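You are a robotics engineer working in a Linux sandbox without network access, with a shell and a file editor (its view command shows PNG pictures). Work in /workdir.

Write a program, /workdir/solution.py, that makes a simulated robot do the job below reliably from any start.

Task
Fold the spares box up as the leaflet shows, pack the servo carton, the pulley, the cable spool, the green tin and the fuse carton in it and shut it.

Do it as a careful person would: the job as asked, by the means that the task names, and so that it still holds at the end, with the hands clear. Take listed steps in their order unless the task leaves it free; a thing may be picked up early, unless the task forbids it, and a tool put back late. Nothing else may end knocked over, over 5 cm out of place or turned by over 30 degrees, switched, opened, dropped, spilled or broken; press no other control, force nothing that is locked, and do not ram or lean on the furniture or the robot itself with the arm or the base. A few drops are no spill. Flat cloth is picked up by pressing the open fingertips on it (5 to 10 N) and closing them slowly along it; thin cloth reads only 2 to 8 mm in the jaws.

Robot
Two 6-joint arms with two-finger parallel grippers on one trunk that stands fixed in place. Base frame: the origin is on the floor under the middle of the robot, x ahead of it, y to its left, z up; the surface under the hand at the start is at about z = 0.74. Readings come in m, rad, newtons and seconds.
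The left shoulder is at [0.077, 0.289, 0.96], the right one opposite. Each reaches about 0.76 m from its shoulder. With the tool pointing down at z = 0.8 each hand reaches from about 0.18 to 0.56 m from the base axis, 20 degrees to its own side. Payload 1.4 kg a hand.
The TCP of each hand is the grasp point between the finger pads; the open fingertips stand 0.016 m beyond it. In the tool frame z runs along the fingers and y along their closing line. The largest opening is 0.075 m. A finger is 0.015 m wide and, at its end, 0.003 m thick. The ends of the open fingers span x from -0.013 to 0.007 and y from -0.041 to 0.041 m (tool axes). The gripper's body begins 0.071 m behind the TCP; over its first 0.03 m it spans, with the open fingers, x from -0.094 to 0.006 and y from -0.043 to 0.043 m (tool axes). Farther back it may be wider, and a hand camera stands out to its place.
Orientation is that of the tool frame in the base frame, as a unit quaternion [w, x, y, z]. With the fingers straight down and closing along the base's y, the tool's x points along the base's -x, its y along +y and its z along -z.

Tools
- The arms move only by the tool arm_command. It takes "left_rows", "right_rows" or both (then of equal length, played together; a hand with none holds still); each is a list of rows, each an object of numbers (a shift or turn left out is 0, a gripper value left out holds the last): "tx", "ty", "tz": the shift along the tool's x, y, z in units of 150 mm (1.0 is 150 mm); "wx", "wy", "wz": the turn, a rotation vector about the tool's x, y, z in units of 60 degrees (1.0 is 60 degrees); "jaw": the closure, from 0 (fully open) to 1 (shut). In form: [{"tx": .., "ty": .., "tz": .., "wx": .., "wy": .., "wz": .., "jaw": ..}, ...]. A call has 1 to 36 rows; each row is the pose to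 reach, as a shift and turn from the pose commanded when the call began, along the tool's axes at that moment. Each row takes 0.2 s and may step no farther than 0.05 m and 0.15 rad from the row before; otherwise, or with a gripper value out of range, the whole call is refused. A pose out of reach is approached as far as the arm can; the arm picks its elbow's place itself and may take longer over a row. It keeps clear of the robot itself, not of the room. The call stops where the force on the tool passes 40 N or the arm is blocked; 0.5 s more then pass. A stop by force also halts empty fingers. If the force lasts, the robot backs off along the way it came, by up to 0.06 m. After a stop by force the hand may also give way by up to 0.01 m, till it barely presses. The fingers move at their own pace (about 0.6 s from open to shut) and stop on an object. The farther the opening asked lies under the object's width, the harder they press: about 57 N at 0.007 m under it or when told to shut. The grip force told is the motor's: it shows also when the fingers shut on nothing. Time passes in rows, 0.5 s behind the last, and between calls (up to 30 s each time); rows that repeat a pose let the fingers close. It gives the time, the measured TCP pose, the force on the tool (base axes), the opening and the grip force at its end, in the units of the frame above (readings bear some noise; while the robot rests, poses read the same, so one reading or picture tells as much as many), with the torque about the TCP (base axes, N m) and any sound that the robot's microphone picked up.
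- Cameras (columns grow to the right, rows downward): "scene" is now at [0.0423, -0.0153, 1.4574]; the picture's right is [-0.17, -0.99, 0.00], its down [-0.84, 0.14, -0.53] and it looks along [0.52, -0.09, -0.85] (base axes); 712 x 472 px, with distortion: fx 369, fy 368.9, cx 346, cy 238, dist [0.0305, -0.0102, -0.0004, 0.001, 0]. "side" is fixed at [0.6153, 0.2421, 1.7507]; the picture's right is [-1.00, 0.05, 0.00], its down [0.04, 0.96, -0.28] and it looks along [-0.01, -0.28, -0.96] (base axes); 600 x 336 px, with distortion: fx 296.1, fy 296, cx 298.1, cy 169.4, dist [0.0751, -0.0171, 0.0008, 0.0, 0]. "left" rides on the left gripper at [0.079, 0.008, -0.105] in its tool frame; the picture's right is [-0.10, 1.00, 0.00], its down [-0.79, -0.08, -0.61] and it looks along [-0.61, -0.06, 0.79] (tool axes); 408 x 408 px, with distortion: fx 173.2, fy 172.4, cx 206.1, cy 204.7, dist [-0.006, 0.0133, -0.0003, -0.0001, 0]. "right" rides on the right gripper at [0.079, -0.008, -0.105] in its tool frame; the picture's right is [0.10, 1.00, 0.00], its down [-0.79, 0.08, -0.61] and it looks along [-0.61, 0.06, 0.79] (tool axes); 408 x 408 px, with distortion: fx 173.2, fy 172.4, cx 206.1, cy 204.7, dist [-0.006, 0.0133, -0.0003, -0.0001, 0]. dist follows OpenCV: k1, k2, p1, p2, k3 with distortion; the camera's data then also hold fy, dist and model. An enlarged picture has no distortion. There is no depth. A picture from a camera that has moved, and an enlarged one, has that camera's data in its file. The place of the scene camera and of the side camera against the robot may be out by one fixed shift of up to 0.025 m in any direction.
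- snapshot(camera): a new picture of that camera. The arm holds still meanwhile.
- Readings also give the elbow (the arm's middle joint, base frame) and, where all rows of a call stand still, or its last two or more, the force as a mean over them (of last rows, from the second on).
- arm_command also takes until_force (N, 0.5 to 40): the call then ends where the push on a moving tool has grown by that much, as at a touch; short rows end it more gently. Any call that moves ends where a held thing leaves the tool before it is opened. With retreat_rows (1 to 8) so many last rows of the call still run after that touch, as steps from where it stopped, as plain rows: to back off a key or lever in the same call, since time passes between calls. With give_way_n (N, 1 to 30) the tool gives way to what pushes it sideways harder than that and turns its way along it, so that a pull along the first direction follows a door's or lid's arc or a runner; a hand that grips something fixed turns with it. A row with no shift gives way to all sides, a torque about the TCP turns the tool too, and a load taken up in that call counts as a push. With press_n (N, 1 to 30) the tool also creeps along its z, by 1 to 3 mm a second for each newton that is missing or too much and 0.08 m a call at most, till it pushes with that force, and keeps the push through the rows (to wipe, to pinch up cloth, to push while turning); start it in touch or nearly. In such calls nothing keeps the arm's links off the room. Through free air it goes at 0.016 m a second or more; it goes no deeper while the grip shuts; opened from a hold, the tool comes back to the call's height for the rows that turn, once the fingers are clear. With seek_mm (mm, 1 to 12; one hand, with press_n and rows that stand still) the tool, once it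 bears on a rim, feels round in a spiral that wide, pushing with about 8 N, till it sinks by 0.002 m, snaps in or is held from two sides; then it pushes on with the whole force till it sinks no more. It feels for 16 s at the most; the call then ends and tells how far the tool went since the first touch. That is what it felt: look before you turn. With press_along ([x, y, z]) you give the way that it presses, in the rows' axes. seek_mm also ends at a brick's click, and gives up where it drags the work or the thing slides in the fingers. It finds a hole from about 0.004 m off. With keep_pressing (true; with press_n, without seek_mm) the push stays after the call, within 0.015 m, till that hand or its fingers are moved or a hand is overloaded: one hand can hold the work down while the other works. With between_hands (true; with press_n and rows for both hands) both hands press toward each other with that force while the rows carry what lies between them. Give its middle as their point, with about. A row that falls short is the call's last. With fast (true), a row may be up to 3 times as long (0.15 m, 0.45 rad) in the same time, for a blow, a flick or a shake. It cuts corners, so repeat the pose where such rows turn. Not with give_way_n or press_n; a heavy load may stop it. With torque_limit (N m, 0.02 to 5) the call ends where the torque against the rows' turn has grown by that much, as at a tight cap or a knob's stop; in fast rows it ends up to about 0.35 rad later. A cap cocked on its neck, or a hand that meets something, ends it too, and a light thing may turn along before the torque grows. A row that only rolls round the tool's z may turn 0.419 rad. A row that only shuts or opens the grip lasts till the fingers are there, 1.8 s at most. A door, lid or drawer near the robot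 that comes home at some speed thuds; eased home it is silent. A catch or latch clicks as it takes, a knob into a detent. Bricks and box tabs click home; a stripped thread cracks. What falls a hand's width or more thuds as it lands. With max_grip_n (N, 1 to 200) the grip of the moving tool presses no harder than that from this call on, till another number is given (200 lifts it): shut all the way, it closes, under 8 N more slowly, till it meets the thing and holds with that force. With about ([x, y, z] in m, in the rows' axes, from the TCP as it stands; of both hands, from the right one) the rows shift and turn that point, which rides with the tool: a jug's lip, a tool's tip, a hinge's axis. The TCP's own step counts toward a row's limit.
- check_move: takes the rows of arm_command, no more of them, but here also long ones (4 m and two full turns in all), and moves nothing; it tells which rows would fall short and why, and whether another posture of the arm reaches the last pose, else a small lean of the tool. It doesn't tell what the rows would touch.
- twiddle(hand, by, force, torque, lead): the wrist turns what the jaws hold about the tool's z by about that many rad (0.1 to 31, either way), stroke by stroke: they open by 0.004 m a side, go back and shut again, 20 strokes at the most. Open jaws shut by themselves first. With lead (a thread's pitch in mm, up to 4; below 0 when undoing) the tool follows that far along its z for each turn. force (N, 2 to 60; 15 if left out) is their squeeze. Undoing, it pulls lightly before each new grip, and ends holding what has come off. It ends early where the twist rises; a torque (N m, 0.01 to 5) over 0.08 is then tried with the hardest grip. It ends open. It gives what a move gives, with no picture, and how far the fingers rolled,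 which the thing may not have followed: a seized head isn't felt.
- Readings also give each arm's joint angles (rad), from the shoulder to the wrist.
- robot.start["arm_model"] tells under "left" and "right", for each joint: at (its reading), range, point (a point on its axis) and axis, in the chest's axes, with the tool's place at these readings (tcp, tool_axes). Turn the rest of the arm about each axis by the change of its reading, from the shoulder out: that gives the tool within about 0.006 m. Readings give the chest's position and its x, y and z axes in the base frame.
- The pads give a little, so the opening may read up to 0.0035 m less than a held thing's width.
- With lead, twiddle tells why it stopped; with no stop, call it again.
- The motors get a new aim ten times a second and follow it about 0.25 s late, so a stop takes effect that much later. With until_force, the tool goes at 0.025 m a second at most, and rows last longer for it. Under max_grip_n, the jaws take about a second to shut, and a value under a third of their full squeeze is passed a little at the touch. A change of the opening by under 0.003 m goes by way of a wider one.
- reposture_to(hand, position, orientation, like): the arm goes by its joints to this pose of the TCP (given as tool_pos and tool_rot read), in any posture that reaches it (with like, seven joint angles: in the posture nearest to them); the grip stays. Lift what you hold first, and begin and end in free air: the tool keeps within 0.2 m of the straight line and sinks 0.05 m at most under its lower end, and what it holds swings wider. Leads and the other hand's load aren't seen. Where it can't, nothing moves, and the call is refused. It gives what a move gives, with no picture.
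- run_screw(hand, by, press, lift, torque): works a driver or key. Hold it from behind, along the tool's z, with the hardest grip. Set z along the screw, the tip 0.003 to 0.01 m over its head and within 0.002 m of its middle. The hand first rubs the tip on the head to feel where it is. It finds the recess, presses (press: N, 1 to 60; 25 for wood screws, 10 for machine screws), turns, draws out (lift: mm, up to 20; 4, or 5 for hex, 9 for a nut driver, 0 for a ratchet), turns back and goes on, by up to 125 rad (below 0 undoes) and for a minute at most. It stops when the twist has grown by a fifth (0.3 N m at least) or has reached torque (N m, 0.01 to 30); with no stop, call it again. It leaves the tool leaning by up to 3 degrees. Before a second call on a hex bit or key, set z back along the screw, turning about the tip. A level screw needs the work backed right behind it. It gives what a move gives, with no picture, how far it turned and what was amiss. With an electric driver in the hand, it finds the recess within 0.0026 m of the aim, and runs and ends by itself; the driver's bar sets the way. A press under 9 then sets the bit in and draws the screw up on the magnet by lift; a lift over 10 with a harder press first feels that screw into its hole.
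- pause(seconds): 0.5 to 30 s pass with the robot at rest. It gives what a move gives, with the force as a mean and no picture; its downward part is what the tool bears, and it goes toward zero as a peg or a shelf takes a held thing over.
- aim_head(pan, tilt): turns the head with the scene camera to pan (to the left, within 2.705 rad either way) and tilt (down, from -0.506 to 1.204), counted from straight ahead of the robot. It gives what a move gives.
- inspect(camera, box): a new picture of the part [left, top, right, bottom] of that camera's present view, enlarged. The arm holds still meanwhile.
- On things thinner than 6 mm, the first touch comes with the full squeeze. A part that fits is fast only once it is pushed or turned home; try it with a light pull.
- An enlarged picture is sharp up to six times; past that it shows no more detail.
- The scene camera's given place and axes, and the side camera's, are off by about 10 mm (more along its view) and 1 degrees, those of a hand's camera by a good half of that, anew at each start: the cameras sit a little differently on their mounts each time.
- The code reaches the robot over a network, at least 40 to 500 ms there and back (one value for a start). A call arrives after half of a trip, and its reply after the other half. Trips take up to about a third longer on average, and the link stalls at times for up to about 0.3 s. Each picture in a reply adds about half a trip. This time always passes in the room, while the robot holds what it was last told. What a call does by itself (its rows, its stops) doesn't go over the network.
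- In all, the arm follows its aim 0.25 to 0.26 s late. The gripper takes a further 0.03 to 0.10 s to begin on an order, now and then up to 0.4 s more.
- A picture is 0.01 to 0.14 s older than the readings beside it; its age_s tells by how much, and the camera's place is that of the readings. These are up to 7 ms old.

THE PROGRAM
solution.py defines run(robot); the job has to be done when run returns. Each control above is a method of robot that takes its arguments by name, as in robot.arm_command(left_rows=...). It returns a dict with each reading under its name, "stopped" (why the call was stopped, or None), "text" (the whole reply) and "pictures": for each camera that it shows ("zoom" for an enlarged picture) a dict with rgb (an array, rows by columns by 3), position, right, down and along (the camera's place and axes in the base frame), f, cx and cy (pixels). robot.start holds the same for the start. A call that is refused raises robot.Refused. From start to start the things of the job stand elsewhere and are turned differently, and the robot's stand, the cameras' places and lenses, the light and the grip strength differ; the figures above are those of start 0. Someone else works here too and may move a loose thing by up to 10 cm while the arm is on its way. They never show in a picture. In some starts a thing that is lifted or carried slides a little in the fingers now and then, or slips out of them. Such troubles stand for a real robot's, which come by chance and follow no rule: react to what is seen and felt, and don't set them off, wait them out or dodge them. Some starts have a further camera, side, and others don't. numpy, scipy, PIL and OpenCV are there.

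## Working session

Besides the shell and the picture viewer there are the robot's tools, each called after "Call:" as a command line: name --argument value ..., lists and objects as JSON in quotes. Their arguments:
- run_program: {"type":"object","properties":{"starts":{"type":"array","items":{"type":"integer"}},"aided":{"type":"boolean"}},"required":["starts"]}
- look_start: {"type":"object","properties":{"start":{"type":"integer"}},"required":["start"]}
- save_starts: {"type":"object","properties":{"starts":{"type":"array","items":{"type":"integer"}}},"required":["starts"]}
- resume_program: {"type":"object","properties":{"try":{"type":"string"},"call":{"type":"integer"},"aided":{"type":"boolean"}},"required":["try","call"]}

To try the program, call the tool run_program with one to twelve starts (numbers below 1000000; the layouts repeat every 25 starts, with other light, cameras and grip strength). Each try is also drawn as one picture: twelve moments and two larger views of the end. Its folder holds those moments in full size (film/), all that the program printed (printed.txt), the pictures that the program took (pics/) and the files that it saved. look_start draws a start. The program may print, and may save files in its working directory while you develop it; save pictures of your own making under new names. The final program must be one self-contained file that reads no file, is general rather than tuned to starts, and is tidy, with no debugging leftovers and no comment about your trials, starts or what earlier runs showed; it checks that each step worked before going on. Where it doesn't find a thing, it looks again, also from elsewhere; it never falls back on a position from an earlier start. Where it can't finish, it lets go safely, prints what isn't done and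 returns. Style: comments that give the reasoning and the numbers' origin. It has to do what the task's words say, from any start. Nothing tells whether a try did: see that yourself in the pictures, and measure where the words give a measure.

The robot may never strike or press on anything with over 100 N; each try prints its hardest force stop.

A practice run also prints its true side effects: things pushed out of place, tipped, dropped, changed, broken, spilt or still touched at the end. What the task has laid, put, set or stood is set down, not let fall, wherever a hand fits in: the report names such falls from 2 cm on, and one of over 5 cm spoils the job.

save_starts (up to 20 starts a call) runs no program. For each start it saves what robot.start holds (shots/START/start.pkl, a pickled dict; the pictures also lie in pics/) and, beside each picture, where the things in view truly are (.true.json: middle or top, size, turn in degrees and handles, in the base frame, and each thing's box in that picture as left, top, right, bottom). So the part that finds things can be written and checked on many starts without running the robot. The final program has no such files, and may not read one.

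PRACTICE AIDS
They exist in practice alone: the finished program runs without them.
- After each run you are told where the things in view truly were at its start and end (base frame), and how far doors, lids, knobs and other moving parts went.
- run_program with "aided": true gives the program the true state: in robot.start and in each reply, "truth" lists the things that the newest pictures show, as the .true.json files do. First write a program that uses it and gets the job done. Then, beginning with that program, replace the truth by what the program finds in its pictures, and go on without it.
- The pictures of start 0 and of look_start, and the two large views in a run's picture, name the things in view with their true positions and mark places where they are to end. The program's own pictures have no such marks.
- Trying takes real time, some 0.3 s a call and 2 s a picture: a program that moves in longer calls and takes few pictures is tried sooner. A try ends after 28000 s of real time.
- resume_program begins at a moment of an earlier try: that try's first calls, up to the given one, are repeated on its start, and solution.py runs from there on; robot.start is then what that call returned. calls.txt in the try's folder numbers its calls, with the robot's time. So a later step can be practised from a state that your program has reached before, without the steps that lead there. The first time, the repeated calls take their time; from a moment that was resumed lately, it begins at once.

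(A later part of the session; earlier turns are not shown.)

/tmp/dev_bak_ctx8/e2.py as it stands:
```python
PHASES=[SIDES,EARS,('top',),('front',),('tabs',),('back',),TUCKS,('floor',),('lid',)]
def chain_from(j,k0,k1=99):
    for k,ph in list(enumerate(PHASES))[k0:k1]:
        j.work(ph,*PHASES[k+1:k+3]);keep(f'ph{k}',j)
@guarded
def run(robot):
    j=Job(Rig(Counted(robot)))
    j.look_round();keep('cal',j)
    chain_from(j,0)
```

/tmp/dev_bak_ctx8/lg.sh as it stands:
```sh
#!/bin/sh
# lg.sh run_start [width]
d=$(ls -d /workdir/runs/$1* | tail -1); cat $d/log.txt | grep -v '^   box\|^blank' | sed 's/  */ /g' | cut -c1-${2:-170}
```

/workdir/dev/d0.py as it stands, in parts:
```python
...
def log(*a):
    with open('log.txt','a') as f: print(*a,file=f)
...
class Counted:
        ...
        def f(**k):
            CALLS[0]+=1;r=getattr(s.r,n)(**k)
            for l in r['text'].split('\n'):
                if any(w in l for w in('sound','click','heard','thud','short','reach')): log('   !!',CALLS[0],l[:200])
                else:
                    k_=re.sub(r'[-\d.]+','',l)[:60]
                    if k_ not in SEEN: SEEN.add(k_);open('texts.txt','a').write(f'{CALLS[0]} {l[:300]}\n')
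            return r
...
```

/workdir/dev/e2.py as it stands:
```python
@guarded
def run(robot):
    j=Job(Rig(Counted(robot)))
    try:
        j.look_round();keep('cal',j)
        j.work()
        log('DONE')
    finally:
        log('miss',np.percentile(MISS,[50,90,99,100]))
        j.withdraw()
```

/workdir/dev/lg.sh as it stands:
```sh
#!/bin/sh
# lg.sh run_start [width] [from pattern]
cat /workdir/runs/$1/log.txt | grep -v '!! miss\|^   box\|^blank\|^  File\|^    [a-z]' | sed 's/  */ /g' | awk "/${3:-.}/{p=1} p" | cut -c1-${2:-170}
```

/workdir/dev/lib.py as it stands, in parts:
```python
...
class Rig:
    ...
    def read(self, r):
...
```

```bash
cd /workdir/dev; grep -n "def joints_for" -B32 -A48 p1_geom.py | cut -d- -f2- | sed -n 1,150p | cut -c1-170
```

```text
HIGH = np.array([3.019, 2.059, 3.054, 1.536, 3.107, 2.059])


def shoulder(hand):
    return np.array([60.0, 300.0 * SIDE[hand], 960.0])


def chain(hand, q):
    """The tool pose for six joint angles, with a point on each joint's axis and that axis.

    Like the two functions after it, this takes one posture or a whole array of them.
    """
    s = SIDE[hand]
    q1, q2, q3, q4, q5, q6 = np.moveaxis(q, -1, 0)[..., None]
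    out = np.cos(q1) * EX - s * np.sin(q1) * EY
    side = cross(UP, out)
    fore, pitch = q2 + q3 - FORE_SKEW, q2 + q3 + q4 - math.pi / 2
    ahead = np.cos(pitch) * out - np.sin(pitch) * UP
    under = cross(side, ahead)
    p0 = shoulder(hand) + 0 * out
    p1 = p0 + 20.0 * out
    p2 = p1 + UPPER * (np.sin(q2) * out + np.cos(q2) * UP)
    p3 = p2 + FORE * (np.sin(fore) * out + np.cos(fore) * UP)
    p4 = p3 + WRIST * ahead
    z = np.sin(q5) * ahead - s * np.cos(q5) * side
    x = np.cos(q6) * under - s * np.sin(q6) * cross(z, under)
    T = np.zeros(out.shape[:-1] + (4, 4))
    T[..., :3, :] = np.stack([x, cross(z, x), z, p4 + REACH[0] * x + REACH[2] * z], -1)
    T[..., 3, 3] = 1
    return T, np.stack([p0, p1, p2, p3, p4, p4], -2), np.stack([0 * out - s * UP, side, side, side, -s * under, -s * z], -2)


173:def joints_for(hand, T):
    """The elbow-up joint angles for a tool pose, ranges unchecked; too far off, the elbow is straight."""
    s = SIDE[hand]
    x, z = T[..., :3, 0], T[..., :3, 2]
    c = T[..., :3, 3] - REACH[0] * x - REACH[2] * z - shoulder(hand)
    bearing = np.arctan2(c[..., 1], c[..., 0])
    out = np.cos(bearing)[..., None] * EX + np.sin(bearing)[..., None] * EY
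    yaw = np.arcsin(np.clip((z * cross(UP, out)).sum(-1), -1, 1))
    pitch = np.arctan2(-z[..., 2], (z * out).sum(-1))
    r = np.hypot(c[..., 0], c[..., 1]) - 20.0 - WRIST * np.cos(pitch)
    h = c[..., 2] + WRIST * np.sin(pitch)
    bend = np.arccos(np.clip((r * r + h * h - UPPER ** 2 - FORE ** 2) / (2 * UPPER * FORE), -1, 1))
    q2 = np.arctan2(r, h) - np.arctan2(FORE * np.sin(bend), UPPER + FORE * np.cos(bend))
    q3 = bend + FORE_SKEW
    under = -np.sin(pitch)[..., None] * out - np.cos(pitch)[..., None] * UP
    roll = np.arctan2((cross(under, x) * z).sum(-1), (under * x).sum(-1))
    return np.stack([-s * bearing, q2, q3, pitch - q2 - q3 + math.pi / 2, math.pi / 2 + s * yaw, -s * roll], -1)


def slack(q):
    """How far (rad) the nearest joint is from its end. The last 155 mm of the arm's stretch count as 1 rad."""
    stretch = (UPPER + FORE) * (1 - np.cos(np.maximum(q[..., 2] - FORE_SKEW, 0) / 2))
    return np.minimum(np.minimum(q - LOW, HIGH - q).min(-1), (stretch - 5) / 150)


class ArmModel:
    """What lies between an arm's joint readings and its true tool pose.

    x holds six joint offsets (rad), the shift and tilt of the arm's foot, and the shift and turn
    of the hand camera on its mount. SPREAD is how far each may be off, after the task's sheet.
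    """
    SPREAD = np.r_[0.025, 0.025, 0.025, 0.05, 0.05, 0.06, [2.0] * 3, 0.01, 0.01, 1e-4, [8.0] * 3, [0.012] * 3]
    # Rough masses (kg) of upper arm, forearm, wrist and gripper, and the give of each joint
    # (rad per N m), as fitted to hand-camera views.
    MASS = np.array([1.3, 1.0, 0.45, 0.4, 0.65])
    GIVE = np.radians([0.0, 0.06, 0.15, 0.2, 0.2, 0.0])

    def __init__(self, hand, mount):
        self.hand, self.mount, self.x = hand, mount, np.zeros(18)

    def sag(self, q):
        T, p, a = chain(self.hand, q)
        middles = np.array([(p[1] + p[2]) / 2, (p[2] + p[3]) / 2, (p[3] + p[4]) / 2,
                            apply(T, [-46, 0, -166]), apply(T, [-42, 0, -101])])
        torque = np.zeros(6)
        for i in range(1, 5):
            lever = self.MASS[i - 1:] @ (middles[i - 1:] - p[i])
            torque[i] = cross(lever, -0.00981 * UP) @ a[i]
        return self.GIVE * torque

    def foot(self, x):
        return pose(shoulder(self.hand)) @ nudge(x[6:12]) @ pose(-shoulder(self.hand))

    def tool(self, q, x=None):
        x = self.x if x is None else x
        return self.foot(x) @ chain(self.hand, q + x[:6] + self.sag(q))[0]

    def lens(self, x=None):
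        """The hand camera's pose in the tool's frame."""
        return self.mount @ nudge((self.x if x is None else x)[12:])

234:    def joints_for(self, T):
        return joints_for(self.hand, inverse(self.foot(self.x)) @ T)

    def readings_for(self, T):
        q = self.joints_for(T)
        return q - self.x[:6] - self.sag(q)

    def slack(self, q):
        """The slack of both the true joints and their readings, since each has to stay in range."""
        return np.minimum(slack(q), slack(q - self.x[:6]))
```

```bash
cd /workdir/dev; grep -h "^10\(3[6-9]\|[4-7][0-9]\) left_\(tool_pos\|joint\)" ../runs/079_start247/texts.txt | cut -c1-90| paste - -  | tail -36; grep -h "left_\(tool_pos\|joint\)" ../runs/079_start247/texts.txt | tail -72 | cut -c1-90| paste - - | awk '{print}' | cut -c1-150
```

```text
1 left_tool_pos: [0.3109, 0.2426, 0.9783]	1 left_joint angles: [0.188, 0.108, 0.0, 1.719, 1.316, 1.562, 0.188]
```

```bash
cd /workdir/runs; for r in 06[5-9] 07[0-8]; do :; done; ls -d 06[5-9]_* 07[0-8]_* | wc -l; cat 06[5-9]_*/printed.txt 07[0-8]_*/printed.txt | grep '^Trying' | sed 's/\[.*//' | sort | uniq -c | sort -rn | head -40; grep -l "lid" 06[5-9]_*/printed.txt 07[0-8]_*/printed.txt
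```

```text
79
     13 Trying again, since the box does not look as it should.
      9 Trying again, since no hand can get at the lid.
      7 Trying again, since the right hand missed the side wall.
      7 Trying again, since the front wall would not stay up.
      6 Trying again, since the lid does not stay shut.
      4 Trying again, since the left front ear jammed.
      3 Trying again, since the tray has fallen back.
      3 Trying again, since the left back ear sprang back.
      2 Trying again, since the tabs did not click home.
      2 Trying again, since the left side would not fold.
      2 Trying again, since the back wall would not stay bent.
      1 Trying again, since the top would not fold.
      1 Trying again, since the servo carton slipped out of the fingers.
      1 Trying again, since the right side would not fold.
      1 Trying again, since the right front ear sprang back.
      1 Trying again, since the pulley is not where it was.
      1 Trying again, since the pulley could not be set down in the box.
      1 Trying again, since the box would not slide.
      1 Trying again, since a hand was stopped at the lid.
066_start4/printed.txt
076_start107/printed.txt
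076_start119/printed.txt
076_start121/printed.txt
076_start123/printed.txt
077_start118/printed.txt
077_start123/printed.txt
077_start48/printed.txt
078_start222/printed.txt
```

```bash
cd /workdir/dev; grep -n "def swing_rows" -B42 -A75 p6_fold.py | cut -d- -f2- | cut -c1-190
```

```text
        keys.append((Key(G, 75, -14 * UP), 0.15 * abs(pitch) + 0.02 * y))
    lid = box_points(angles, set(PANELS) - set(carried_by('lid')))
    return Ways([Way([key.raised(70), key], cost) for key, cost in keys], lid)


def viewpoints(spot, distance, sights):
    """Ways for a hand camera to look at a spot along one of these lines, or nearly.

    The spot is 12 degrees off the fingers' direction, where they hide nothing.
    """
    for (deg, direction), roll in itertools.product(leans(18, 36, 52), range(0, 360, 30)):
        R = leant(direction, deg) @ axes(-UP, [cos(roll), sin(roll), 0])
        sight = R @ [-sin(12), 0, cos(12)]
        yield Way([Key(pose(spot - distance * sight - R @ LENS, R), 75)], 30 * (1 - (sights @ sight).max()))


def tipping(G, deg):
    """The key for a grip G on a side wall when the floor is tipped so far; the table takes the back crease's moment."""
    return Key(tipped(deg) @ G, 0, -UP * deg / 18, at=np.array([G[0, 3], 121.7, 0]))


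def tips(pitches, *options):
    """Ways to grip a side wall with the floor at the first of some angles, and to take it through the rest."""
    for (k, turns), (G, pitch, y) in itertools.product(enumerate(options), wall_grips(SIDES, pitches)):
        keys = [tipping(G, deg).with_jaw(30) for deg in turns]
        yield Way([keys[0].raised(70), *keys, keys[-1].raised(70)], 4 * k + 0.05 * abs(pitch - max(turns) / 2) + 0.03 * abs(y), G=G, turns=turns)


# The lid's crease springs back with about 1.2 N at its front edge, and only the flap's friction on the inner wall
# holds it down. So the flap is left springy, and has to be bent in as the lid comes down. That takes both hands.
# The rear hand is open: its front finger swings the lid over, and then its other finger backs the back wall.
# The front hand is shut: it first keeps the box from sliding, and then pushes the flap in with its side.

def poise(lid):
    """The lid's angle to aim at for bending the flap in, given the angle at which it rests.

    Beyond 75 degrees the flap's edge no longer clears the front wall, and under 67 it jams on the finger.
    A lid that has been bent before is softer, and comes down 4 degrees further than it is aimed.
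    """
    return 70 if lid < 20 else 66


234:def swing_rows(back, lid):
    """The rear hand's path till the lid is poised; the wings then keep the back wall up.

    A row tells how far from its crease the lid is pushed, the angles of back wall and lid, and the force (y, z).
    The finger slides towards the hinge as it goes, so that its friction keeps the box from tipping.
    """
    def row(rise, bend, force):
        return np.interp(rise, [60, 88, 116], [129, 88, 74]), rise - bend, bend, -force * sin(rise), min(0, 1.25 * force * cos(rise))

    # A finger that starts too low does no harm, whereas one that starts too high comes down inside the flap.
    if lid < 20:
        rows = [row(min(back + lid, 32), 0, 0), *[row(rise, max(rise - 90, 0), 2) for rise in (45, 60, 74, 88, 102, 116, 130)],
                (52, 90, 60, -2.5, -2.5)]
    else:
        # A lid that has been bent before gives way nearly as readily as the back wall, and beyond 60 degrees its wings
        # would land on the ears. So once it no longer overhangs, it is pushed close to its crease till the back wall stands.
        rises = np.linspace(back + lid - 6, 100, 5) if back + lid < 92 else []
        rows = [row(rise, lid + 0.4 * (rise - back - lid), 2 * (rise > back + lid)) for rise in rises]
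        back, bends = max(back, 92 - lid), np.minimum(lid + np.array([4, 9, 12, 16]), max(lid, poise(lid)))
        rows += [(24, back, lid, 0, 0), (22, back / 2 + 45, bends[0], -1.5, 0), (20, 90, bends[1], -3, -1),
                 (34, 90, max(bends[2], 54), -3, -2), (52, 90, max(bends[3], 60), -2.5, -2.5)]
    return rows + [corner_row(poise(lid), 2.5, 2.5)]


def corner_row(lid, push, press):
    """The rear hand astride the hinge, with one finger on the lid and one against the back wall."""
    return None, 90, lid, -push, -press


def rear_key(R, reach, back, lid, fy, fz):
    side = np.sign(R[1, 1])
    # The hand opens as far as it can with its lower finger 9 mm off the table when the lid is shut.
    opening = min(75, -39 * side / R[2, 1])
    nose = NOSE[NOSE[:, 2] >= -16]
    first, second = (np.c_[nose[:, 0], s * (np.maximum(s * nose[:, 1], 0) + opening / 2), nose[:, 2]] for s in (-side, side))
    L = panel_poses({'back': back, 'lid': lid})['lid']
    lead = first @ R.T @ L[:3, 2]
    touch = np.average(first, axis=0, weights=np.exp(lead - lead.max()))
    spot = apply(L, [0, PANELS['lid'][1][1] + (reach or 0) - touch[2], 0])
    if reach is None:
        spot += L[:3, 1] * (HALF_D + CARD / 2 - spot[1] - ((second[:8] - touch) @ R[1]).min()) / L[1, 1]
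    return Key(pose((spot - R @ touch) * [0, 1, 1], R), opening, [0, fy, fz], at=spot * [0, 1, 1])


def overhang(R, way):
    """How much further the shut fingers' side that faces this way along y reaches for each mm above their end."""
    ahead = way * NOSE @ R[1]
    return (ahead[NOSE[:, 2] == -20].max() - ahead[:8].max()) / 20


def turns_of_hand(*degrees):
    for (deg, direction), roll in itertools.product(leans(*degrees), range(0, 360, 15)):
        yield deg, leant(direction, deg) @ axes(-UP, [cos(roll), sin(roll), 0])


def rear_ways(angles):
    rows, standing = swing_rows(angles['back'], angles.get('lid', 0)), box_points(angles)
    for deg, R in turns_of_hand(22, 29, 36, 44):
        across = R[:, 1] * np.sign(R[1, 1])
        # A finger that overhangs would press the open lid down.
        if across[2] < -0.33 and across[1] * min(75, -39 / across[2]) > 45 and overhang(R, -1) < 0.05:
            keys = [rear_key(R, *row) for row in (rows[0], rows[2], rows[-4], corner_row(78, 6, 9), corner_row(91, 0, 7))]
            start = Key(pose(12 * EY) @ keys[0].T, keys[0].jaw)
            if (standing.query(hand_balls(np.array([start.T, start.raised(50).T]), start.jaw))[0] - HAND_BALLS[:, 3]).min() > 0:
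                yield Way([start.raised(50), *keys, keys[-1].raised(60)], 0.05 * deg + 6 * abs(across[0]) + (68 - across[1] * keys[-1].jaw) / 8, R=R)


def front_key(R, y, z, push=0.0):
    """The front hand with its fingers' end reaching to y and down to z."""
    end = NOSE[:8] @ R.T
    return Key(pose([0, y - end[:, 1].max(), z - end[:, 2].min()], R), 0, push * EY)


def stop_key(R, gap=0.0, push=0.0):
    """The front hand against the front wall, leaning out of the lid's way."""
    return front_key(rot(EX, 17) @ R, -HALF_D - CARD / 2 - gap, 28, push)
```

```bash
cd /workdir/dev; ./lg.sh 079_start205 140 '^== lid' | grep -v fit | head -30; echo; ./lg.sh 079_start216 140 '^== lid' | grep -v 'fit\| sink [1-8]' | head -70
```

```text
== lid right 23 cost 0.9 [(np.float64(0.9), 0)] t 1230
shut (0 -9 4) (-0 -4 -9) (7 -7 -3) (-2 2 -10) {'back': 30, 'lid': 0, 'flap': 60}
508 swing at(278 65) lag(0 -1 1) F(1 0) box(6 -8 1 0) l6.5 hinge(110 20) f60.8 at(233 93) tip(233 128) r-27 gap40.1 
== VARIANT 32
510 swing at(247 102) lag(-1 1 2) F(1 0) box(7 -9 1 0) l12.1 hinge(106 26) f60.8 at(206 129) tip(195 163) r-37 gap27.3 
512 swing at(205 132) lag(-1 3 2) F(-0 0) box(7 -9 1 0) l16.2 hinge(99 34) f60.8 at(164 161) tip(146 191) r-43 gap16.6 
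514 swing at(156 134) lag(-0 4 -2) F(2 -1) box(7 -9 1 0) l22.1 hinge(92 39) f60.8 at(118 180) tip(92 203) r-56 gap-11.4 
516 swing at(115 123) lag(1 5 -4) F(1 1) box(7 -9 1 0) b72.1 l24.4 hinge(82 44) f60.8 at(66 186) tip(33 200) r-73 gap-39.6 
518 swing at(95 113) lag(-0 2 -2) F(1 -0) box(7 -9 1 0) b82.1 l23.6 hinge(74 46) f60.8 at(36 184) tip(1 192) r-77 gap-58.1 
520 swing at(81 100) lag(0 1 -1) F(2 1) box(6 -8 1 0) b90.6 l24.0 hinge(67 46) f60.8 at(8 177) tip(-27 179) r-80 gap-75.2 
522 swing at(66 91) lag(-0 0 -2) F(2 2) box(7 -9 1 0) b90.6 l37.0 hinge(67 46) f60.8 at(-19 160) tip(-54 154) r-76 gap-84.8 
524 swing at(58 67) lag(4 10 -8) F(1 3) box(6 -8 1 0) b90.6 l56.4 hinge(68 46) f60.7 at(-51 125) tip(-82 108) r-68 gap-108.8 
526 swing at(44 57) lag(2 -1 2) F(2 2) box(6 -8 1 0) b90.6 l71.3 hinge(68 46) f60.7 at(-67 91) tip(-94 68) r-63 gap-102.7 
528 lower 70 0 at(44 57) lag(2 -1 2) F(3 1) box(6 -8 1 0) b90.6 l71.3 hinge(68 46) f60.7 at(-67 91) tip(-94 68) r-63 gap-102.7 
534 ready at(45 58) lag(0 -1 1) F(1 1) box(6 -8 1 0) b90.6 l70.8 hinge(68 46) f60.7 at(-67 92) tip(-94 69) r-64 gap-103.2 
539 settled at(37 63) lag(2 6 -4) F(0 6) box(7 -14 2 0) b85.8 l71.8 hinge(65 46) f113.4 at(-67 101) tip(-65 66) r45 gap-106.4 
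541 sink 0 0.0 at(38 60) lag(1 6 -20) F(4 19) box(7 -14 2 0) b85.8 l71.7 hinge(65 46) f113.4 at(-67 101) tip(-65 66) r47 gap-106.3 
543 sink 1 1.2 at(39 60) lag(1 5 -19) F(3 22) box(7 -14 2 0) b84.8 l73.0 hinge(66 46) f112.5 at(-66 100) tip(-66 65) r41 gap-108.8 
545 sink 2 2.0 at(39 59) lag(1 4 -19) F(4 25) box(7 -14 2 0) b84.6 l73.5 hinge(66 46) f112.0 at(-66 100) tip(-66 65) r42 gap-109.4 
547 sink 3 3.3 at(39 59) lag(2 4 -19) F(3 24) box(7 -14 2 0) b84.6 l73.4 hinge(66 46) f110.0 at(-66 100) tip(-68 65) r36 gap-111.4 
549 sink 4 4.9 at(39 59) lag(2 4 -19) F(2 24) box(7 -14 2 0) b84.6 l73.4 hinge(66 46) f107.4 at(-66 100) tip(-68 65) r34 gap-112.1 
551 sink 5 6.6 at(39 59) lag(2 4 -19) F(2 24) box(7 -14 2 0) b84.6 l73.4 hinge(66 46) f105.0 at(-66 100) tip(-70 65) r28 gap-113.7 
553 sink 6 8.6 at(39 59) lag(2 4 -19) F(2 24) box(7 -14 2 0) b84.6 l73.3 hinge(66 46) f101.8 at(-66 100) tip(-72 65) r23 gap-114.9 
555 sink 7 10.0 at(39 59) lag(2 4 -19) F(2 23) box(7 -14 2 0) b84.6 l73.4 hinge(66 46) f99.9 at(-66 100) tip(-74 66) r15 gap-116.2 
557 sink 8 11.7 at(39 59) lag(2 4 -19) F(2 23) box(7 -14 2 0) b84.6 l73.3 hinge(66 46) f97.3 at(-66 100) tip(-74 66) r15 gap-116.2 
559 sink 9 13.7 at(39 59) lag(2 4 -19) F(2 23) box(7 -14 2 0) b84.6 l73.3 hinge(66 46) f94.5 at(-66 100) tip(-77 66) r7 gap-116.8 
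563 off at(39 63) lag(2 5 -4) F(-1 4) box(6 -14 2 0) b84.6 l73.0 hinge(66 46) f66.2 at(-66 101) tip(-91 76) r-48 gap-105.3 
568 ready at(48 55) lag(-2 -4 4) F(1 1) box(7 -14 2 0) b85.5 l77.0 hinge(67 46) f65.9 at(-70 89) tip(-94 63) r-54 gap-114.7 
573 settled at(46 56) lag(-2 -2 2) F(4 -2) box(8 -3 2 0) b86.5 l78.4 hinge(76 46) f110.1 at(-62 83) tip(-60 48) r36 gap-109.7 
575 sink 0 -0.0 at(46 53) lag(-2 -2 -13) F(5 9) box(8 -3 2 0) b87.0 l78.3 hinge(75 46) f111.2 at(-63 83) tip(-59 48) r44 gap-108.4 

== lid right 23 cost 0.9 [(np.float64(0.9), 0)] t 1391
shut (0 -9 4) (-0 -4 -9) (7 -7 -3) (-2 2 -10) {'back': 28, 'lid': 0, 'flap': 60}
533 swing at(276 68) lag(-1 -0 -0) F(1 0) box(-5 -3 -0 0) l-0.6 hinge(112 25) f60.8 at(234 100) tip(232 135) r-33 gap34.9 
== VARIANT 35
535 swing at(247 102) lag(-1 0 1) F(-0 0) box(-5 -3 -0 0) l0.4 hinge(107 32) f60.8 at(212 130) tip(202 164) r-35 gap22.2 
537 swing at(204 136) lag(-1 4 -2) F(1 -1) box(-5 -2 -0 0) l3.5 hinge(98 40) f60.7 at(167 165) tip(148 195) r-42 gap12.2 
539 swing at(156 137) lag(0 4 -4) F(2 -1) box(-5 -2 -0 0) l6.2 hinge(90 44) f60.7 at(123 183) tip(96 206) r-52 gap-14.8 
541 swing at(115 126) lag(-0 5 -7) F(2 1) box(-5 -2 -0 0) b85.3 l7.1 hinge(78 46) f60.7 at(73 189) tip(42 206) r-65 gap-35.8 
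543 swing at(96 116) lag(-0 2 -5) F(1 2) box(-5 -2 -0 0) b90.6 l11.9 hinge(75 46) f60.7 at(44 186) tip(10 196) r-72 gap-55.6 
545 swing at(83 102) lag(-1 -1 -4) F(2 1) box(-5 -2 -0 0) b90.6 l23.6 hinge(75 46) f60.7 at(16 177) tip(-19 181) r-77 gap-69.6 
547 swing at(68 93) lag(-0 -1 -4) F(1 2) box(-5 -2 -0 0) b90.6 l37.7 hinge(75 46) f60.7 at(-14 159) tip(-49 153) r-73 gap-81.9 
549 swing at(54 71) lag(2 15 -11) F(1 2) box(-5 -2 -0 0) b90.6 l56.7 hinge(75 46) f60.7 at(-45 124) tip(-76 107) r-61 gap-99.5 
FAILED TEST l=57 bw=91 box (444 63 741 160 0)
== lid right 20 cost 2.4 [(np.float64(1.8), 0)] t 1458
shut (1 -9 4) (-4 -4 -8) (2 -9 -4) (-3 3 -9) {'back': 46, 'lid': 33, 'flap': 60}
568 swing at(179 116) lag(-1 -3 2) F(0 -0) box(-4 -3 0 0) l30.6 hinge(104 35) f60.7 at(130 176) tip(103 198) r-73 gap-21.1 
570 swing at(154 119) lag(-0 6 -3) F(1 0) box(-5 -2 0 0) l31.0 hinge(102 37) f60.7 at(120 179) tip(91 200) r-61 gap-32.0 
572 swing at(139 116) lag(0 7 -6) F(-0 0) box(-5 -2 0 0) b56.8 l33.5 hinge(100 39) f60.7 at(99 182) tip(68 199) r-64 gap-41.7 
574 swing at(126 113) lag(0 7 -5) F(2 -0) box(-5 -2 0 0) b61.2 l35.4 hinge(97 41) f60.7 at(79 183) tip(47 197) r-73 gap-50.5 
576 swing at(116 109) lag(-1 6 -3) F(1 -0) box(-5 -2 0 0) b65.7 l36.6 hinge(93 42) f60.7 at(63 182) tip(30 194) r-77 gap-55.2 
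580 swing at(133 52) lag(0 2 -4) F(0 1) box(-5 -2 0 0) b62.2 l35.1 hinge(96 41) 
583 swing at(116 52) lag(-0 1 -2) F(2 0) box(-5 -2 0 0) b76.3 l35.8 hinge(86 45) 
586 swing at(99 50) lag(-1 2 -3) F(4 2) box(-5 -2 0 0) b90.6 l40.0 hinge(74 46) 
588 swing at(95 49) lag(-2 -10 4) F(5 2) box(-5 -2 0 0) b90.6 l53.1 hinge(74 46) f60.5 at(-41 131) tip(-73 117) r-95 gap-133.8 
590 swing at(86 49) lag(-2 -18 11) F(5 3) box(-5 -9 -1 0) b90.7 l58.3 hinge(66 46) f60.5 at(-56 120) tip(-87 103) r-89 gap-137.6 
592 swing at(65 51) lag(-2 -20 12) F(5 2) box(-6 -11 -1 0) b90.8 l69.9 hinge(65 46) f60.5 at(-70 94) tip(-96 71) r-74 gap-125.4 
594 lower 66 0 at(60 54) lag(-2 -15 10) F(3 2) box(-6 -11 -1 0) b90.8 l69.1 hinge(65 46) f60.5 at(-69 96) tip(-95 73) r-69 gap-121.2 
600 ready at(45 61) lag(-1 -1 2) F(2 1) box(-4 -24 0 0) b90.6 l60.2 hinge(52 46) f61.7 at(-73 116) tip(-103 99) r-76 gap-111.3 
605 settled at(40 69) lag(1 4 -5) F(9 7) box(-7 -35 1 0) b82.1 l60.0 hinge(48 46) f123.1 at(-66 134) tip(-68 99) r59 gap-113.8 
607 sink 0 1.7 at(39 65) lag(1 5 -25) F(13 15) box(-7 -35 1 0) b83.4 l59.2 hinge(47 46) f122.4 at(-67 133) tip(-71 98) r55 gap-117.5 
625 sink 9 10.2 at(34 55) lag(1 10 -15) F(7 14) box(-7 -37 2 0) b83.6 l68.8 hinge(45 46) f112.8 at(-81 112) tip(-83 77) r50 gap-123.1 
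628 off at(45 60) lag(-0 -1 4) F(-2 1) box(-6 -34 1 0) b83.0 l66.8 hinge(48 46) f87.6 at(-75 118) tip(-95 89) r-20 gap-137.4 
633 ready at(47 62) lag(-1 -2 2) F(1 2) box(-6 -34 1 0) b83.9 l62.6 hinge(48 46) f71.9 at(-72 125) tip(-100 104) r-56 gap-127.6 
638 settled at(43 66) lag(-1 1 -3) F(9 6) box(-7 -38 3 0) b84.2 l55.1 hinge(42 46) f127.0 at(-66 140) tip(-69 105) r62 gap-120.2 
640 sink 0 4.2 at(37 62) lag(-1 7 -21) F(14 16) box(-7 -40 3 0) b90.6 l50.4 hinge(36 46) f123.5 at(-74 136) tip(-78 101) r61 gap-123.4 
649 off at(45 59) lag(-0 -0 5) F(-0 3) box(-7 -40 3 0) b82.5 l65.1 hinge(43 46) f89.4 at(-77 123) tip(-97 94) r-16 gap-142.3 
654 ready at(48 62) lag(-1 -4 2) F(1 0) box(-7 -40 3 0) b81.9 l61.0 hinge(43 46) f75.4 at(-71 132) tip(-98 110) r-48 gap-135.1 
659 settled at(47 65) lag(-1 -2 -2) F(13 8) box(-7 -43 4 0) b80.2 l56.6 hinge(41 46) f118.4 at(-63 144) tip(-72 110) r49 gap-131.2 
661 sink 0 4.5 at(44 61) lag(-1 0 -20) F(18 19) box(-7 -43 4 0) b82.2 l56.1 hinge(39 46) f115.0 at(-68 141) tip(-78 107) r47 gap-134.9 
670 off at(47 59) lag(-0 -3 5) F(0 2) box(-8 -44 4 0) b80.8 l62.6 hinge(39 46) f91.1 at(-75 131) tip(-95 102) r-9 gap-146.9 
FAILED the lid's flap would not go in bw=81 lf=75 l=62 box (463 112 741 165 0)
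== lid right 21 cost 1.5 [(np.float64(0.9), 0)] t 1625
shut (1 -9 3) (-3 -3 -9) (7 -7 -3) (-2 2 -10) {'back': 45, 'lid': 42, 'flap': 76}
691 swing at(166 110) lag(-0 -0 4) F(0 0) box(-6 -0 -0 0) b48.3 l37.6 hinge(106 35) f75.4 at(116 178) tip(83 190) r-68 gap-49.8 
693 swing at(156 107) lag(-1 -1 3) F(1 -0) box(-6 -0 -0 0) b48.3 l37.6 hinge(106 35) f75.4 at(116 178) tip(83 190) r-59 gap-56.3 
695 swing at(137 109) lag(-0 8 -1) F(3 -0) box(-6 -0 -0 0) b55.5 l38.2 hinge(101 39) f75.4 at(92 181) tip(58 189) r-62 gap-63.8 
697 swing at(128 109) lag(1 8 -2) F(0 0) box(-6 -0 -0 0) b58.2 l40.6 hinge(100 40) f75.4 at(78 181) tip(43 185) r-61 gap-69.9 
699 swing at(120 107) lag(0 8 -1) F(1 1) box(-6 -0 -0 0) b60.8 l43.0 hinge(98 41) f75.4 at(64 180) tip(29 180) r-58 gap-77.6 
702 swing at(141 49) lag(1 2 -2) F(1 1) box(-6 -0 -0 0) b56.0 l40.9 hinge(101 39) 
705 swing at(118 52) lag(0 2 0) F(2 1) box(-6 -0 -0 0) b76.1 l41.4 hinge(87 45) 
707 swing at(99 48) lag(0 0 0) F(4 1) box(-6 -1 -0 0) b90.6 l53.8 hinge(75 46) f75.1 at(-41 130) tip(-68 108) r-56 gap-157.6 
709 swing at(98 48) lag(-1 -11 7) F(5 2) box(-6 -1 -0 0) b90.6 l59.2 hinge(75 46) f75.1 at(-49 119) tip(-74 94) r-51 gap-160.2 
711 swing at(87 49) lag(-2 -18 13) F(5 2) box(-6 -9 -1 0) b90.6 l64.5 hinge(68 46) f75.1 at(-62 107) tip(-84 80) r-49 gap-157.6 
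713 swing at(56 54) lag(-2 -13 13) F(5 1) box(-6 -9 -1 0) b90.6 l72.8 hinge(67 46) f74.9 at(-70 87) tip(-89 57) r-39 gap-129.4 
715 lower 66 0 at(54 55) lag(-2 -11 12) F(3 2) box(-6 -9 -1 0) b90.6 l72.4 hinge(67 46) f74.9 at(-69 88) tip(-89 59) r-43 gap-125.1 
721 ready at(43 65) lag(-1 -0 2) F(0 0) box(-5 -22 -1 0) b90.3 l61.4 hinge(54 46) f74.9 at(-71 114) tip(-96 88) r-44 gap-121.7 
726 settled at(32 75) lag(-0 11 -8) F(7 4) box(-6 -27 -0 0) b82.1 l64.2 hinge(55 46) f119.2 at(-64 125) tip(-66 90) r42 gap-103.6 
728 sink 0 3.4 at(30 69) lag(-1 14 -26) F(6 12) box(-6 -27 -0 0) b82.9 l66.3 hinge(55 46) f114.6 at(-68 119) tip(-72 84) r37 gap-107.3 
746 sink 9 9.0 at(27 56) lag(-2 16 -13) F(1 12) box(-6 -24 -0 0) b84.8 l74.4 hinge(56 46) f108.6 at(-77 97) tip(-79 62) r33 gap-111.4 
749 off at(40 62) lag(-2 3 5) F(-1 2) box(-5 -20 -1 0) b84.6 l73.2 hinge(62 46) f79.9 at(-71 100) tip(-91 71) r-30 gap-118.4 
754 ready at(47 64) lag(-2 -4 3) F(1 1) box(-5 -20 -1 0) b85.4 l68.8 hinge(61 46) f75.2 at(-68 109) tip(-91 83) r-42 gap-120.8 
759 settled at(39 72) lag(-1 4 -4) F(3 3) box(-7 -24 -0 0) b82.8 l66.1 hinge(59 46) f118.8 at(-64 120) tip(-66 85) r42 gap-110.5 
761 sink 0 2.2 at(37 67) lag(-1 6 -24) F(8 12) box(-7 -24 -0 0) b84.8 l65.3 hinge(57 46) f116.4 at(-67 118) tip(-69 83) r45 gap-111.6 
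779 sink 9 9.7 at(34 51) lag(-2 9 -8) F(2 9) box(-6 -22 -0 0) b85.4 l77.8 hinge(58 46) f108.1 at(-80 88) tip(-78 53) r42 gap-115.9 
782 off at(46 59) lag(-2 -3 8) F(-0 0) box(-7 -17 -1 0) b85.0 l75.1 hinge(63 46) f76.7 at(-71 95) tip(-91 66) r-37 gap-122.4 
787 ready at(48 64) lag(-2 -4 3) F(1 1) box(-7 -17 -1 0) b85.4 l69.8 hinge(62 46) f75.3 at(-67 106) tip(-89 79) r-39 gap-120.8 
792 settled at(36 75) lag(0 8 -8) F(0 1) box(-4 -10 2 0) b83.6 l69.1 hinge(71 46) f110.7 at(-56 112) tip(-60 77) r26 gap-99.5 
794 sink 0 1.0 at(34 65) lag(-0 9 -22) F(3 13) box(-4 -10 2 0) b84.5 l72.7 hinge(71 46) f111.5 at(-61 102) tip(-63 67) r31 gap-100.8 
811 off at(44 64) lag(-4 -1 3) F(-1 1) box(-5 -9 2 0) b84.7 l73.8 hinge(72 46) f75.3 at(-62 99) tip(-82 70) r-32 gap-112.0 
FAILED the lid's flap would not go in l=74 bw=85 box (468 138 741 166 0)
```

```bash
cd /workdir/runs; python3 - <<'E'
import glob,re
rows=[]
for d in sorted(glob.glob('07[4-9]_*/log.txt')):
    t=open(d).read()
    if '== lid' not in t: continue
    t=t[t.index('== lid'):]
    rest=0;cur=None
    for l in t.splitlines():
        if l.startswith('shut'): rest=int(re.search(r"'lid': (\d+)",l)[1]);k=0
        m=re.match(r'\d+ (ready|settled|off|sink \d)',l)
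        if not m: continue
        g=lambda p:(re.search(p,l) or [0,'nan'])[1]
        try: v=dict(l=float(g(r' l(-?[\d.]+)')),b=float(g(r' b([\d.]+)')),f=float(g(r' f([\d.]+)')),hy=float(g(r'hinge\((-?\d+)')),ay=float(g(r' at\((-?\d+)')),az=float(g(r' at\(-?\d+ (\d+)')),by=float(g(r'box\(-?\d+ (-?\d+)')),ty=float(g(r'tip\((-?\d+)')),tz=float(g(r'tip\(-?\d+ (\d+)')))
        except: continue
        if m[1]=='ready': cur=[v];n=0
        elif m[1]=='settled': cur.append(v)
        elif m[1].startswith('sink'): n+=1
        else:
            r,s=cur
            rows.append((d[:12],rest,k,r['l'],r['b'],r['f'],r['hy']-r['ay'],r['az'],s['l'],s['b'],s['f'],s['hy']-s['ay'],s['ty']-s['by'],s['tz'],n,v['l']+v['b']>168));k+=1
for r in sorted(rows,key=lambda r:(r[1]>10,r[13])): print('%-13s rest%2d k%d | ready l%.0f b%.0f f%.0f d%.0f z%.0f | set l%.0f b%.0f f%.0f d%.0f tip %.0f %.0f n%d %s'%r)
E
```

```text
079_start205  rest 0 k2 | ready l83 b86 f91 d28 z58 | set l86 b87 f99 d29 tip -63 29 n1 True
078_start206  rest 0 k1 | ready l76 b86 f68 d30 z61 | set l80 b86 f109 d37 tip -55 47 n1 True
079_start205  rest 0 k1 | ready l77 b86 f66 d19 z55 | set l78 b86 f110 d30 tip -57 48 n10 True
078_start202  rest 0 k1 | ready l74 b85 f66 d36 z60 | set l77 b85 f109 d38 tip -56 56 n1 True
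078_start208  rest 0 k0 | ready l72 b90 f65 d39 z55 | set l72 b88 f113 d43 tip -53 59 n2 True
078_start204  rest 0 k0 | ready l72 b90 f61 d28 z58 | set l74 b86 f112 d36 tip -52 61 n2 True
079_start210  rest 0 k0 | ready l73 b91 f62 d25 z51 | set l72 b88 f112 d30 tip -54 61 n2 True
077_start107  rest 0 k0 | ready l71 b91 f62 d17 z58 | set l73 b86 f113 d19 tip -54 62 n2 True
078_start206  rest 0 k0 | ready l72 b91 f64 d31 z61 | set l74 b85 f113 d36 tip -51 62 n9 False
078_start224  rest 0 k0 | ready l72 b90 f59 d30 z52 | set l71 b88 f110 d34 tip -57 62 n1 True
078_start200  rest 0 k0 | ready l71 b91 f58 d25 z58 | set l74 b85 f112 d30 tip -53 63 n3 True
078_start202  rest 0 k0 | ready l72 b91 f60 d33 z56 | set l73 b86 f112 d39 tip -52 63 n9 False
078_start215  rest 0 k0 | ready l71 b91 f58 d32 z52 | set l73 b86 f112 d35 tip -53 63 n2 True
078_start219  rest 0 k0 | ready l71 b91 f59 d32 z57 | set l69 b90 f111 d36 tip -57 63 n1 True
077_start118  rest 0 k0 | ready l72 b90 f60 d19 z52 | set l69 b90 f112 d21 tip -55 64 n1 True
077_start123  rest 0 k0 | ready l71 b91 f61 d16 z56 | set l70 b89 f113 d18 tip -53 64 n2 True
079_start212  rest 0 k0 | ready l72 b91 f60 d18 z56 | set l72 b86 f114 d25 tip -53 64 n2 True
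077_start48/  rest 0 k0 | ready l71 b90 f58 d19 z56 | set l72 b86 f114 d22 tip -52 65 n2 True
078_start201  rest 0 k0 | ready l70 b91 f58 d19 z58 | set l73 b85 f117 d21 tip -49 65 n2 True
078_start203  rest 0 k0 | ready l70 b91 f61 d34 z58 | set l71 b86 f113 d39 tip -53 65 n5 True
079_start205  rest 0 k0 | ready l71 b91 f61 d23 z58 | set l72 b86 f113 d28 tip -51 66 n10 False
077_start43/  rest 0 k0 | ready l71 b90 f53 d20 z57 | set l70 b86 f117 d19 tip -49 69 n3 True
078_start211  rest 0 k0 | ready l69 b90 f56 d21 z56 | set l71 b85 f114 d28 tip -52 69 n1 True
079_start214  rest 0 k0 | ready l70 b91 f60 d28 z57 | set l66 b90 f114 d34 tip -54 69 n2 True
079_start220  rest14 k1 | ready l83 b86 f91 d37 z59 | set l87 b87 f90 d44 tip -67 27 n1 True
079_start221  rest11 k1 | ready l84 b86 f91 d36 z59 | set l87 b87 f90 d43 tip -67 28 n1 True
079_start209  rest11 k2 | ready l79 b86 f68 d37 z54 | set l80 b86 f112 d46 tip -54 47 n10 True
079_start220  rest14 k0 | ready l70 b90 f57 d38 z58 | set l70 b89 f112 d42 tip -55 63 n10 True
079_start221  rest11 k0 | ready l70 b91 f63 d36 z60 | set l70 b88 f111 d40 tip -55 64 n10 True
079_start209  rest11 k0 | ready l72 b91 f58 d40 z57 | set l69 b88 f115 d44 tip -52 66 n10 False
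079_start209  rest11 k1 | ready l73 b85 f68 d43 z63 | set l68 b89 f115 d43 tip -53 68 n10 False
079_start213  rest45 k0 | ready l65 b90 f75 d19 z67 | set l70 b84 f117 d22 tip -48 74 n2 True
079_start216  rest42 k2 | ready l70 b85 f75 d14 z64 | set l69 b84 f111 d35 tip -50 77 n8 False
079_start216  rest32 k1 | ready l71 b84 f76 d17 z59 | set l68 b84 f120 d22 tip -43 78 n3 True
079_start247  rest42 k1 | ready l70 b84 f78 d28 z57 | set l68 b83 f117 d32 tip -46 78 n10 False
079_start247  rest42 k2 | ready l68 b86 f79 d27 z58 | set l68 b83 f115 d34 tip -46 80 n10 False
079_start247  rest42 k0 | ready l63 b91 f78 d27 z58 | set l68 b83 f115 d35 tip -45 81 n10 False
079_start216  rest25 k1 | ready l70 b84 f75 d16 z56 | set l65 b85 f118 d16 tip -43 84 n10 False
079_start217  rest37 k1 | ready l69 b84 f70 d12 z63 | set l63 b86 f118 d12 tip -45 84 n3 True
079_start216  rest42 k1 | ready l69 b85 f75 d14 z64 | set l66 b83 f119 d20 tip -42 85 n10 False
079_start216  rest25 k0 | ready l65 b89 f75 d22 z58 | set l65 b82 f118 d28 tip -39 89 n9 False
079_start216  rest42 k0 | ready l61 b90 f75 d11 z65 | set l64 b82 f119 d23 tip -39 90 n10 False
079_start217  rest37 k0 | ready l63 b90 f70 d9 z61 | set l64 b83 f113 d17 tip -45 91 n8 False
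079_start216  rest25 k2 | ready l67 b85 f75 d12 z57 | set l64 b82 f119 d18 tip -37 92 n10 False
079_start213  rest23 k0 | ready l60 b91 f61 d9 z64 | set l60 b85 f117 d10 tip -42 93 n10 False
079_start213  rest23 k1 | ready l64 b85 f68 d8 z64 | set l61 b84 f117 d7 tip -40 93 n10 False
079_start216  rest32 k0 | ready l65 b90 f75 d22 z62 | set l64 b82 f105 d29 tip -47 93 n6 False
079_start247  rest34 k0 | ready l59 b91 f73 d4 z58 | set l63 b81 f123 d3 tip -34 96 n10 False
079_start213  rest23 k2 | ready l61 b87 f70 d5 z65 | set l59 b84 f126 d5 tip -35 97 n10 False
079_start216  rest33 k0 | ready l60 b91 f62 d7 z61 | set l60 b82 f123 d8 tip -33 99 n10 False
079_start247  rest34 k1 | ready l64 b83 f79 d-2 z57 | set l60 b82 f124 d-4 tip -32 100 n7 False
079_start216  rest33 k1 | ready l63 b84 f72 d1 z62 | set l55 b84 f127 d-1 tip -31 105 n4 False
079_start247  rest34 k2 | ready l61 b83 f79 d-8 z57 | set l60 b76 f124 d-9 tip -23 108 n10 False
079_start216  rest33 k2 | ready l61 b82 f75 d-5 z62 | set l57 b80 f118 d-6 tip -29 110 n4 False
079_start217  rest23 k0 | ready l56 b91 f54 d-11 z54 | set l55 b80 f121 d-14 tip -25 113 n8 False
079_start247  rest34 k0 | ready l52 b90 f66 d-3 z56 | set l57 b74 f133 d-6 tip -9 117 n8 False
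079_start217  rest23 k1 | ready l51 b81 f70 d-22 z56 | set l56 b59 f116 d-31 tip 15 142 n1 False
079_start247  rest34 k1 | ready l45 b80 f79 d-19 z56 | set l40 b63 f72 d-33 tip 31 185 n1 False
```

```bash
cd /workdir/dev; grep -n "TEST_abort" -A8 e3.py d0.py e2.py | head -30; grep -n "poise" p*.py | cut -c1-170
```

```text
d0.py:99:def TEST_abort(hands,row):
d0.py-100-    v=VARIANT()%4
d0.py-101-    return v>0 and not hands.j.failures.get('lid') and row[2]>=(0,26,40,60)[v]
p6_fold.py:225:def poise(lid):
p6_fold.py:235:    """The rear hand's path till the lid is poised; the wings then keep the back wall up.
p6_fold.py:252:        back, bends = max(back, 92 - lid), np.minimum(lid + np.array([4, 9, 12, 16]), max(lid, poise(lid)))
p6_fold.py:255:    return rows + [corner_row(poise(lid), 2.5, 2.5)]
p6_lid.py:71:        if not self.lower(poise(lid), 2.5, 2.5):
p7_job.py:633:                hands.tuck(poise(lid))
```

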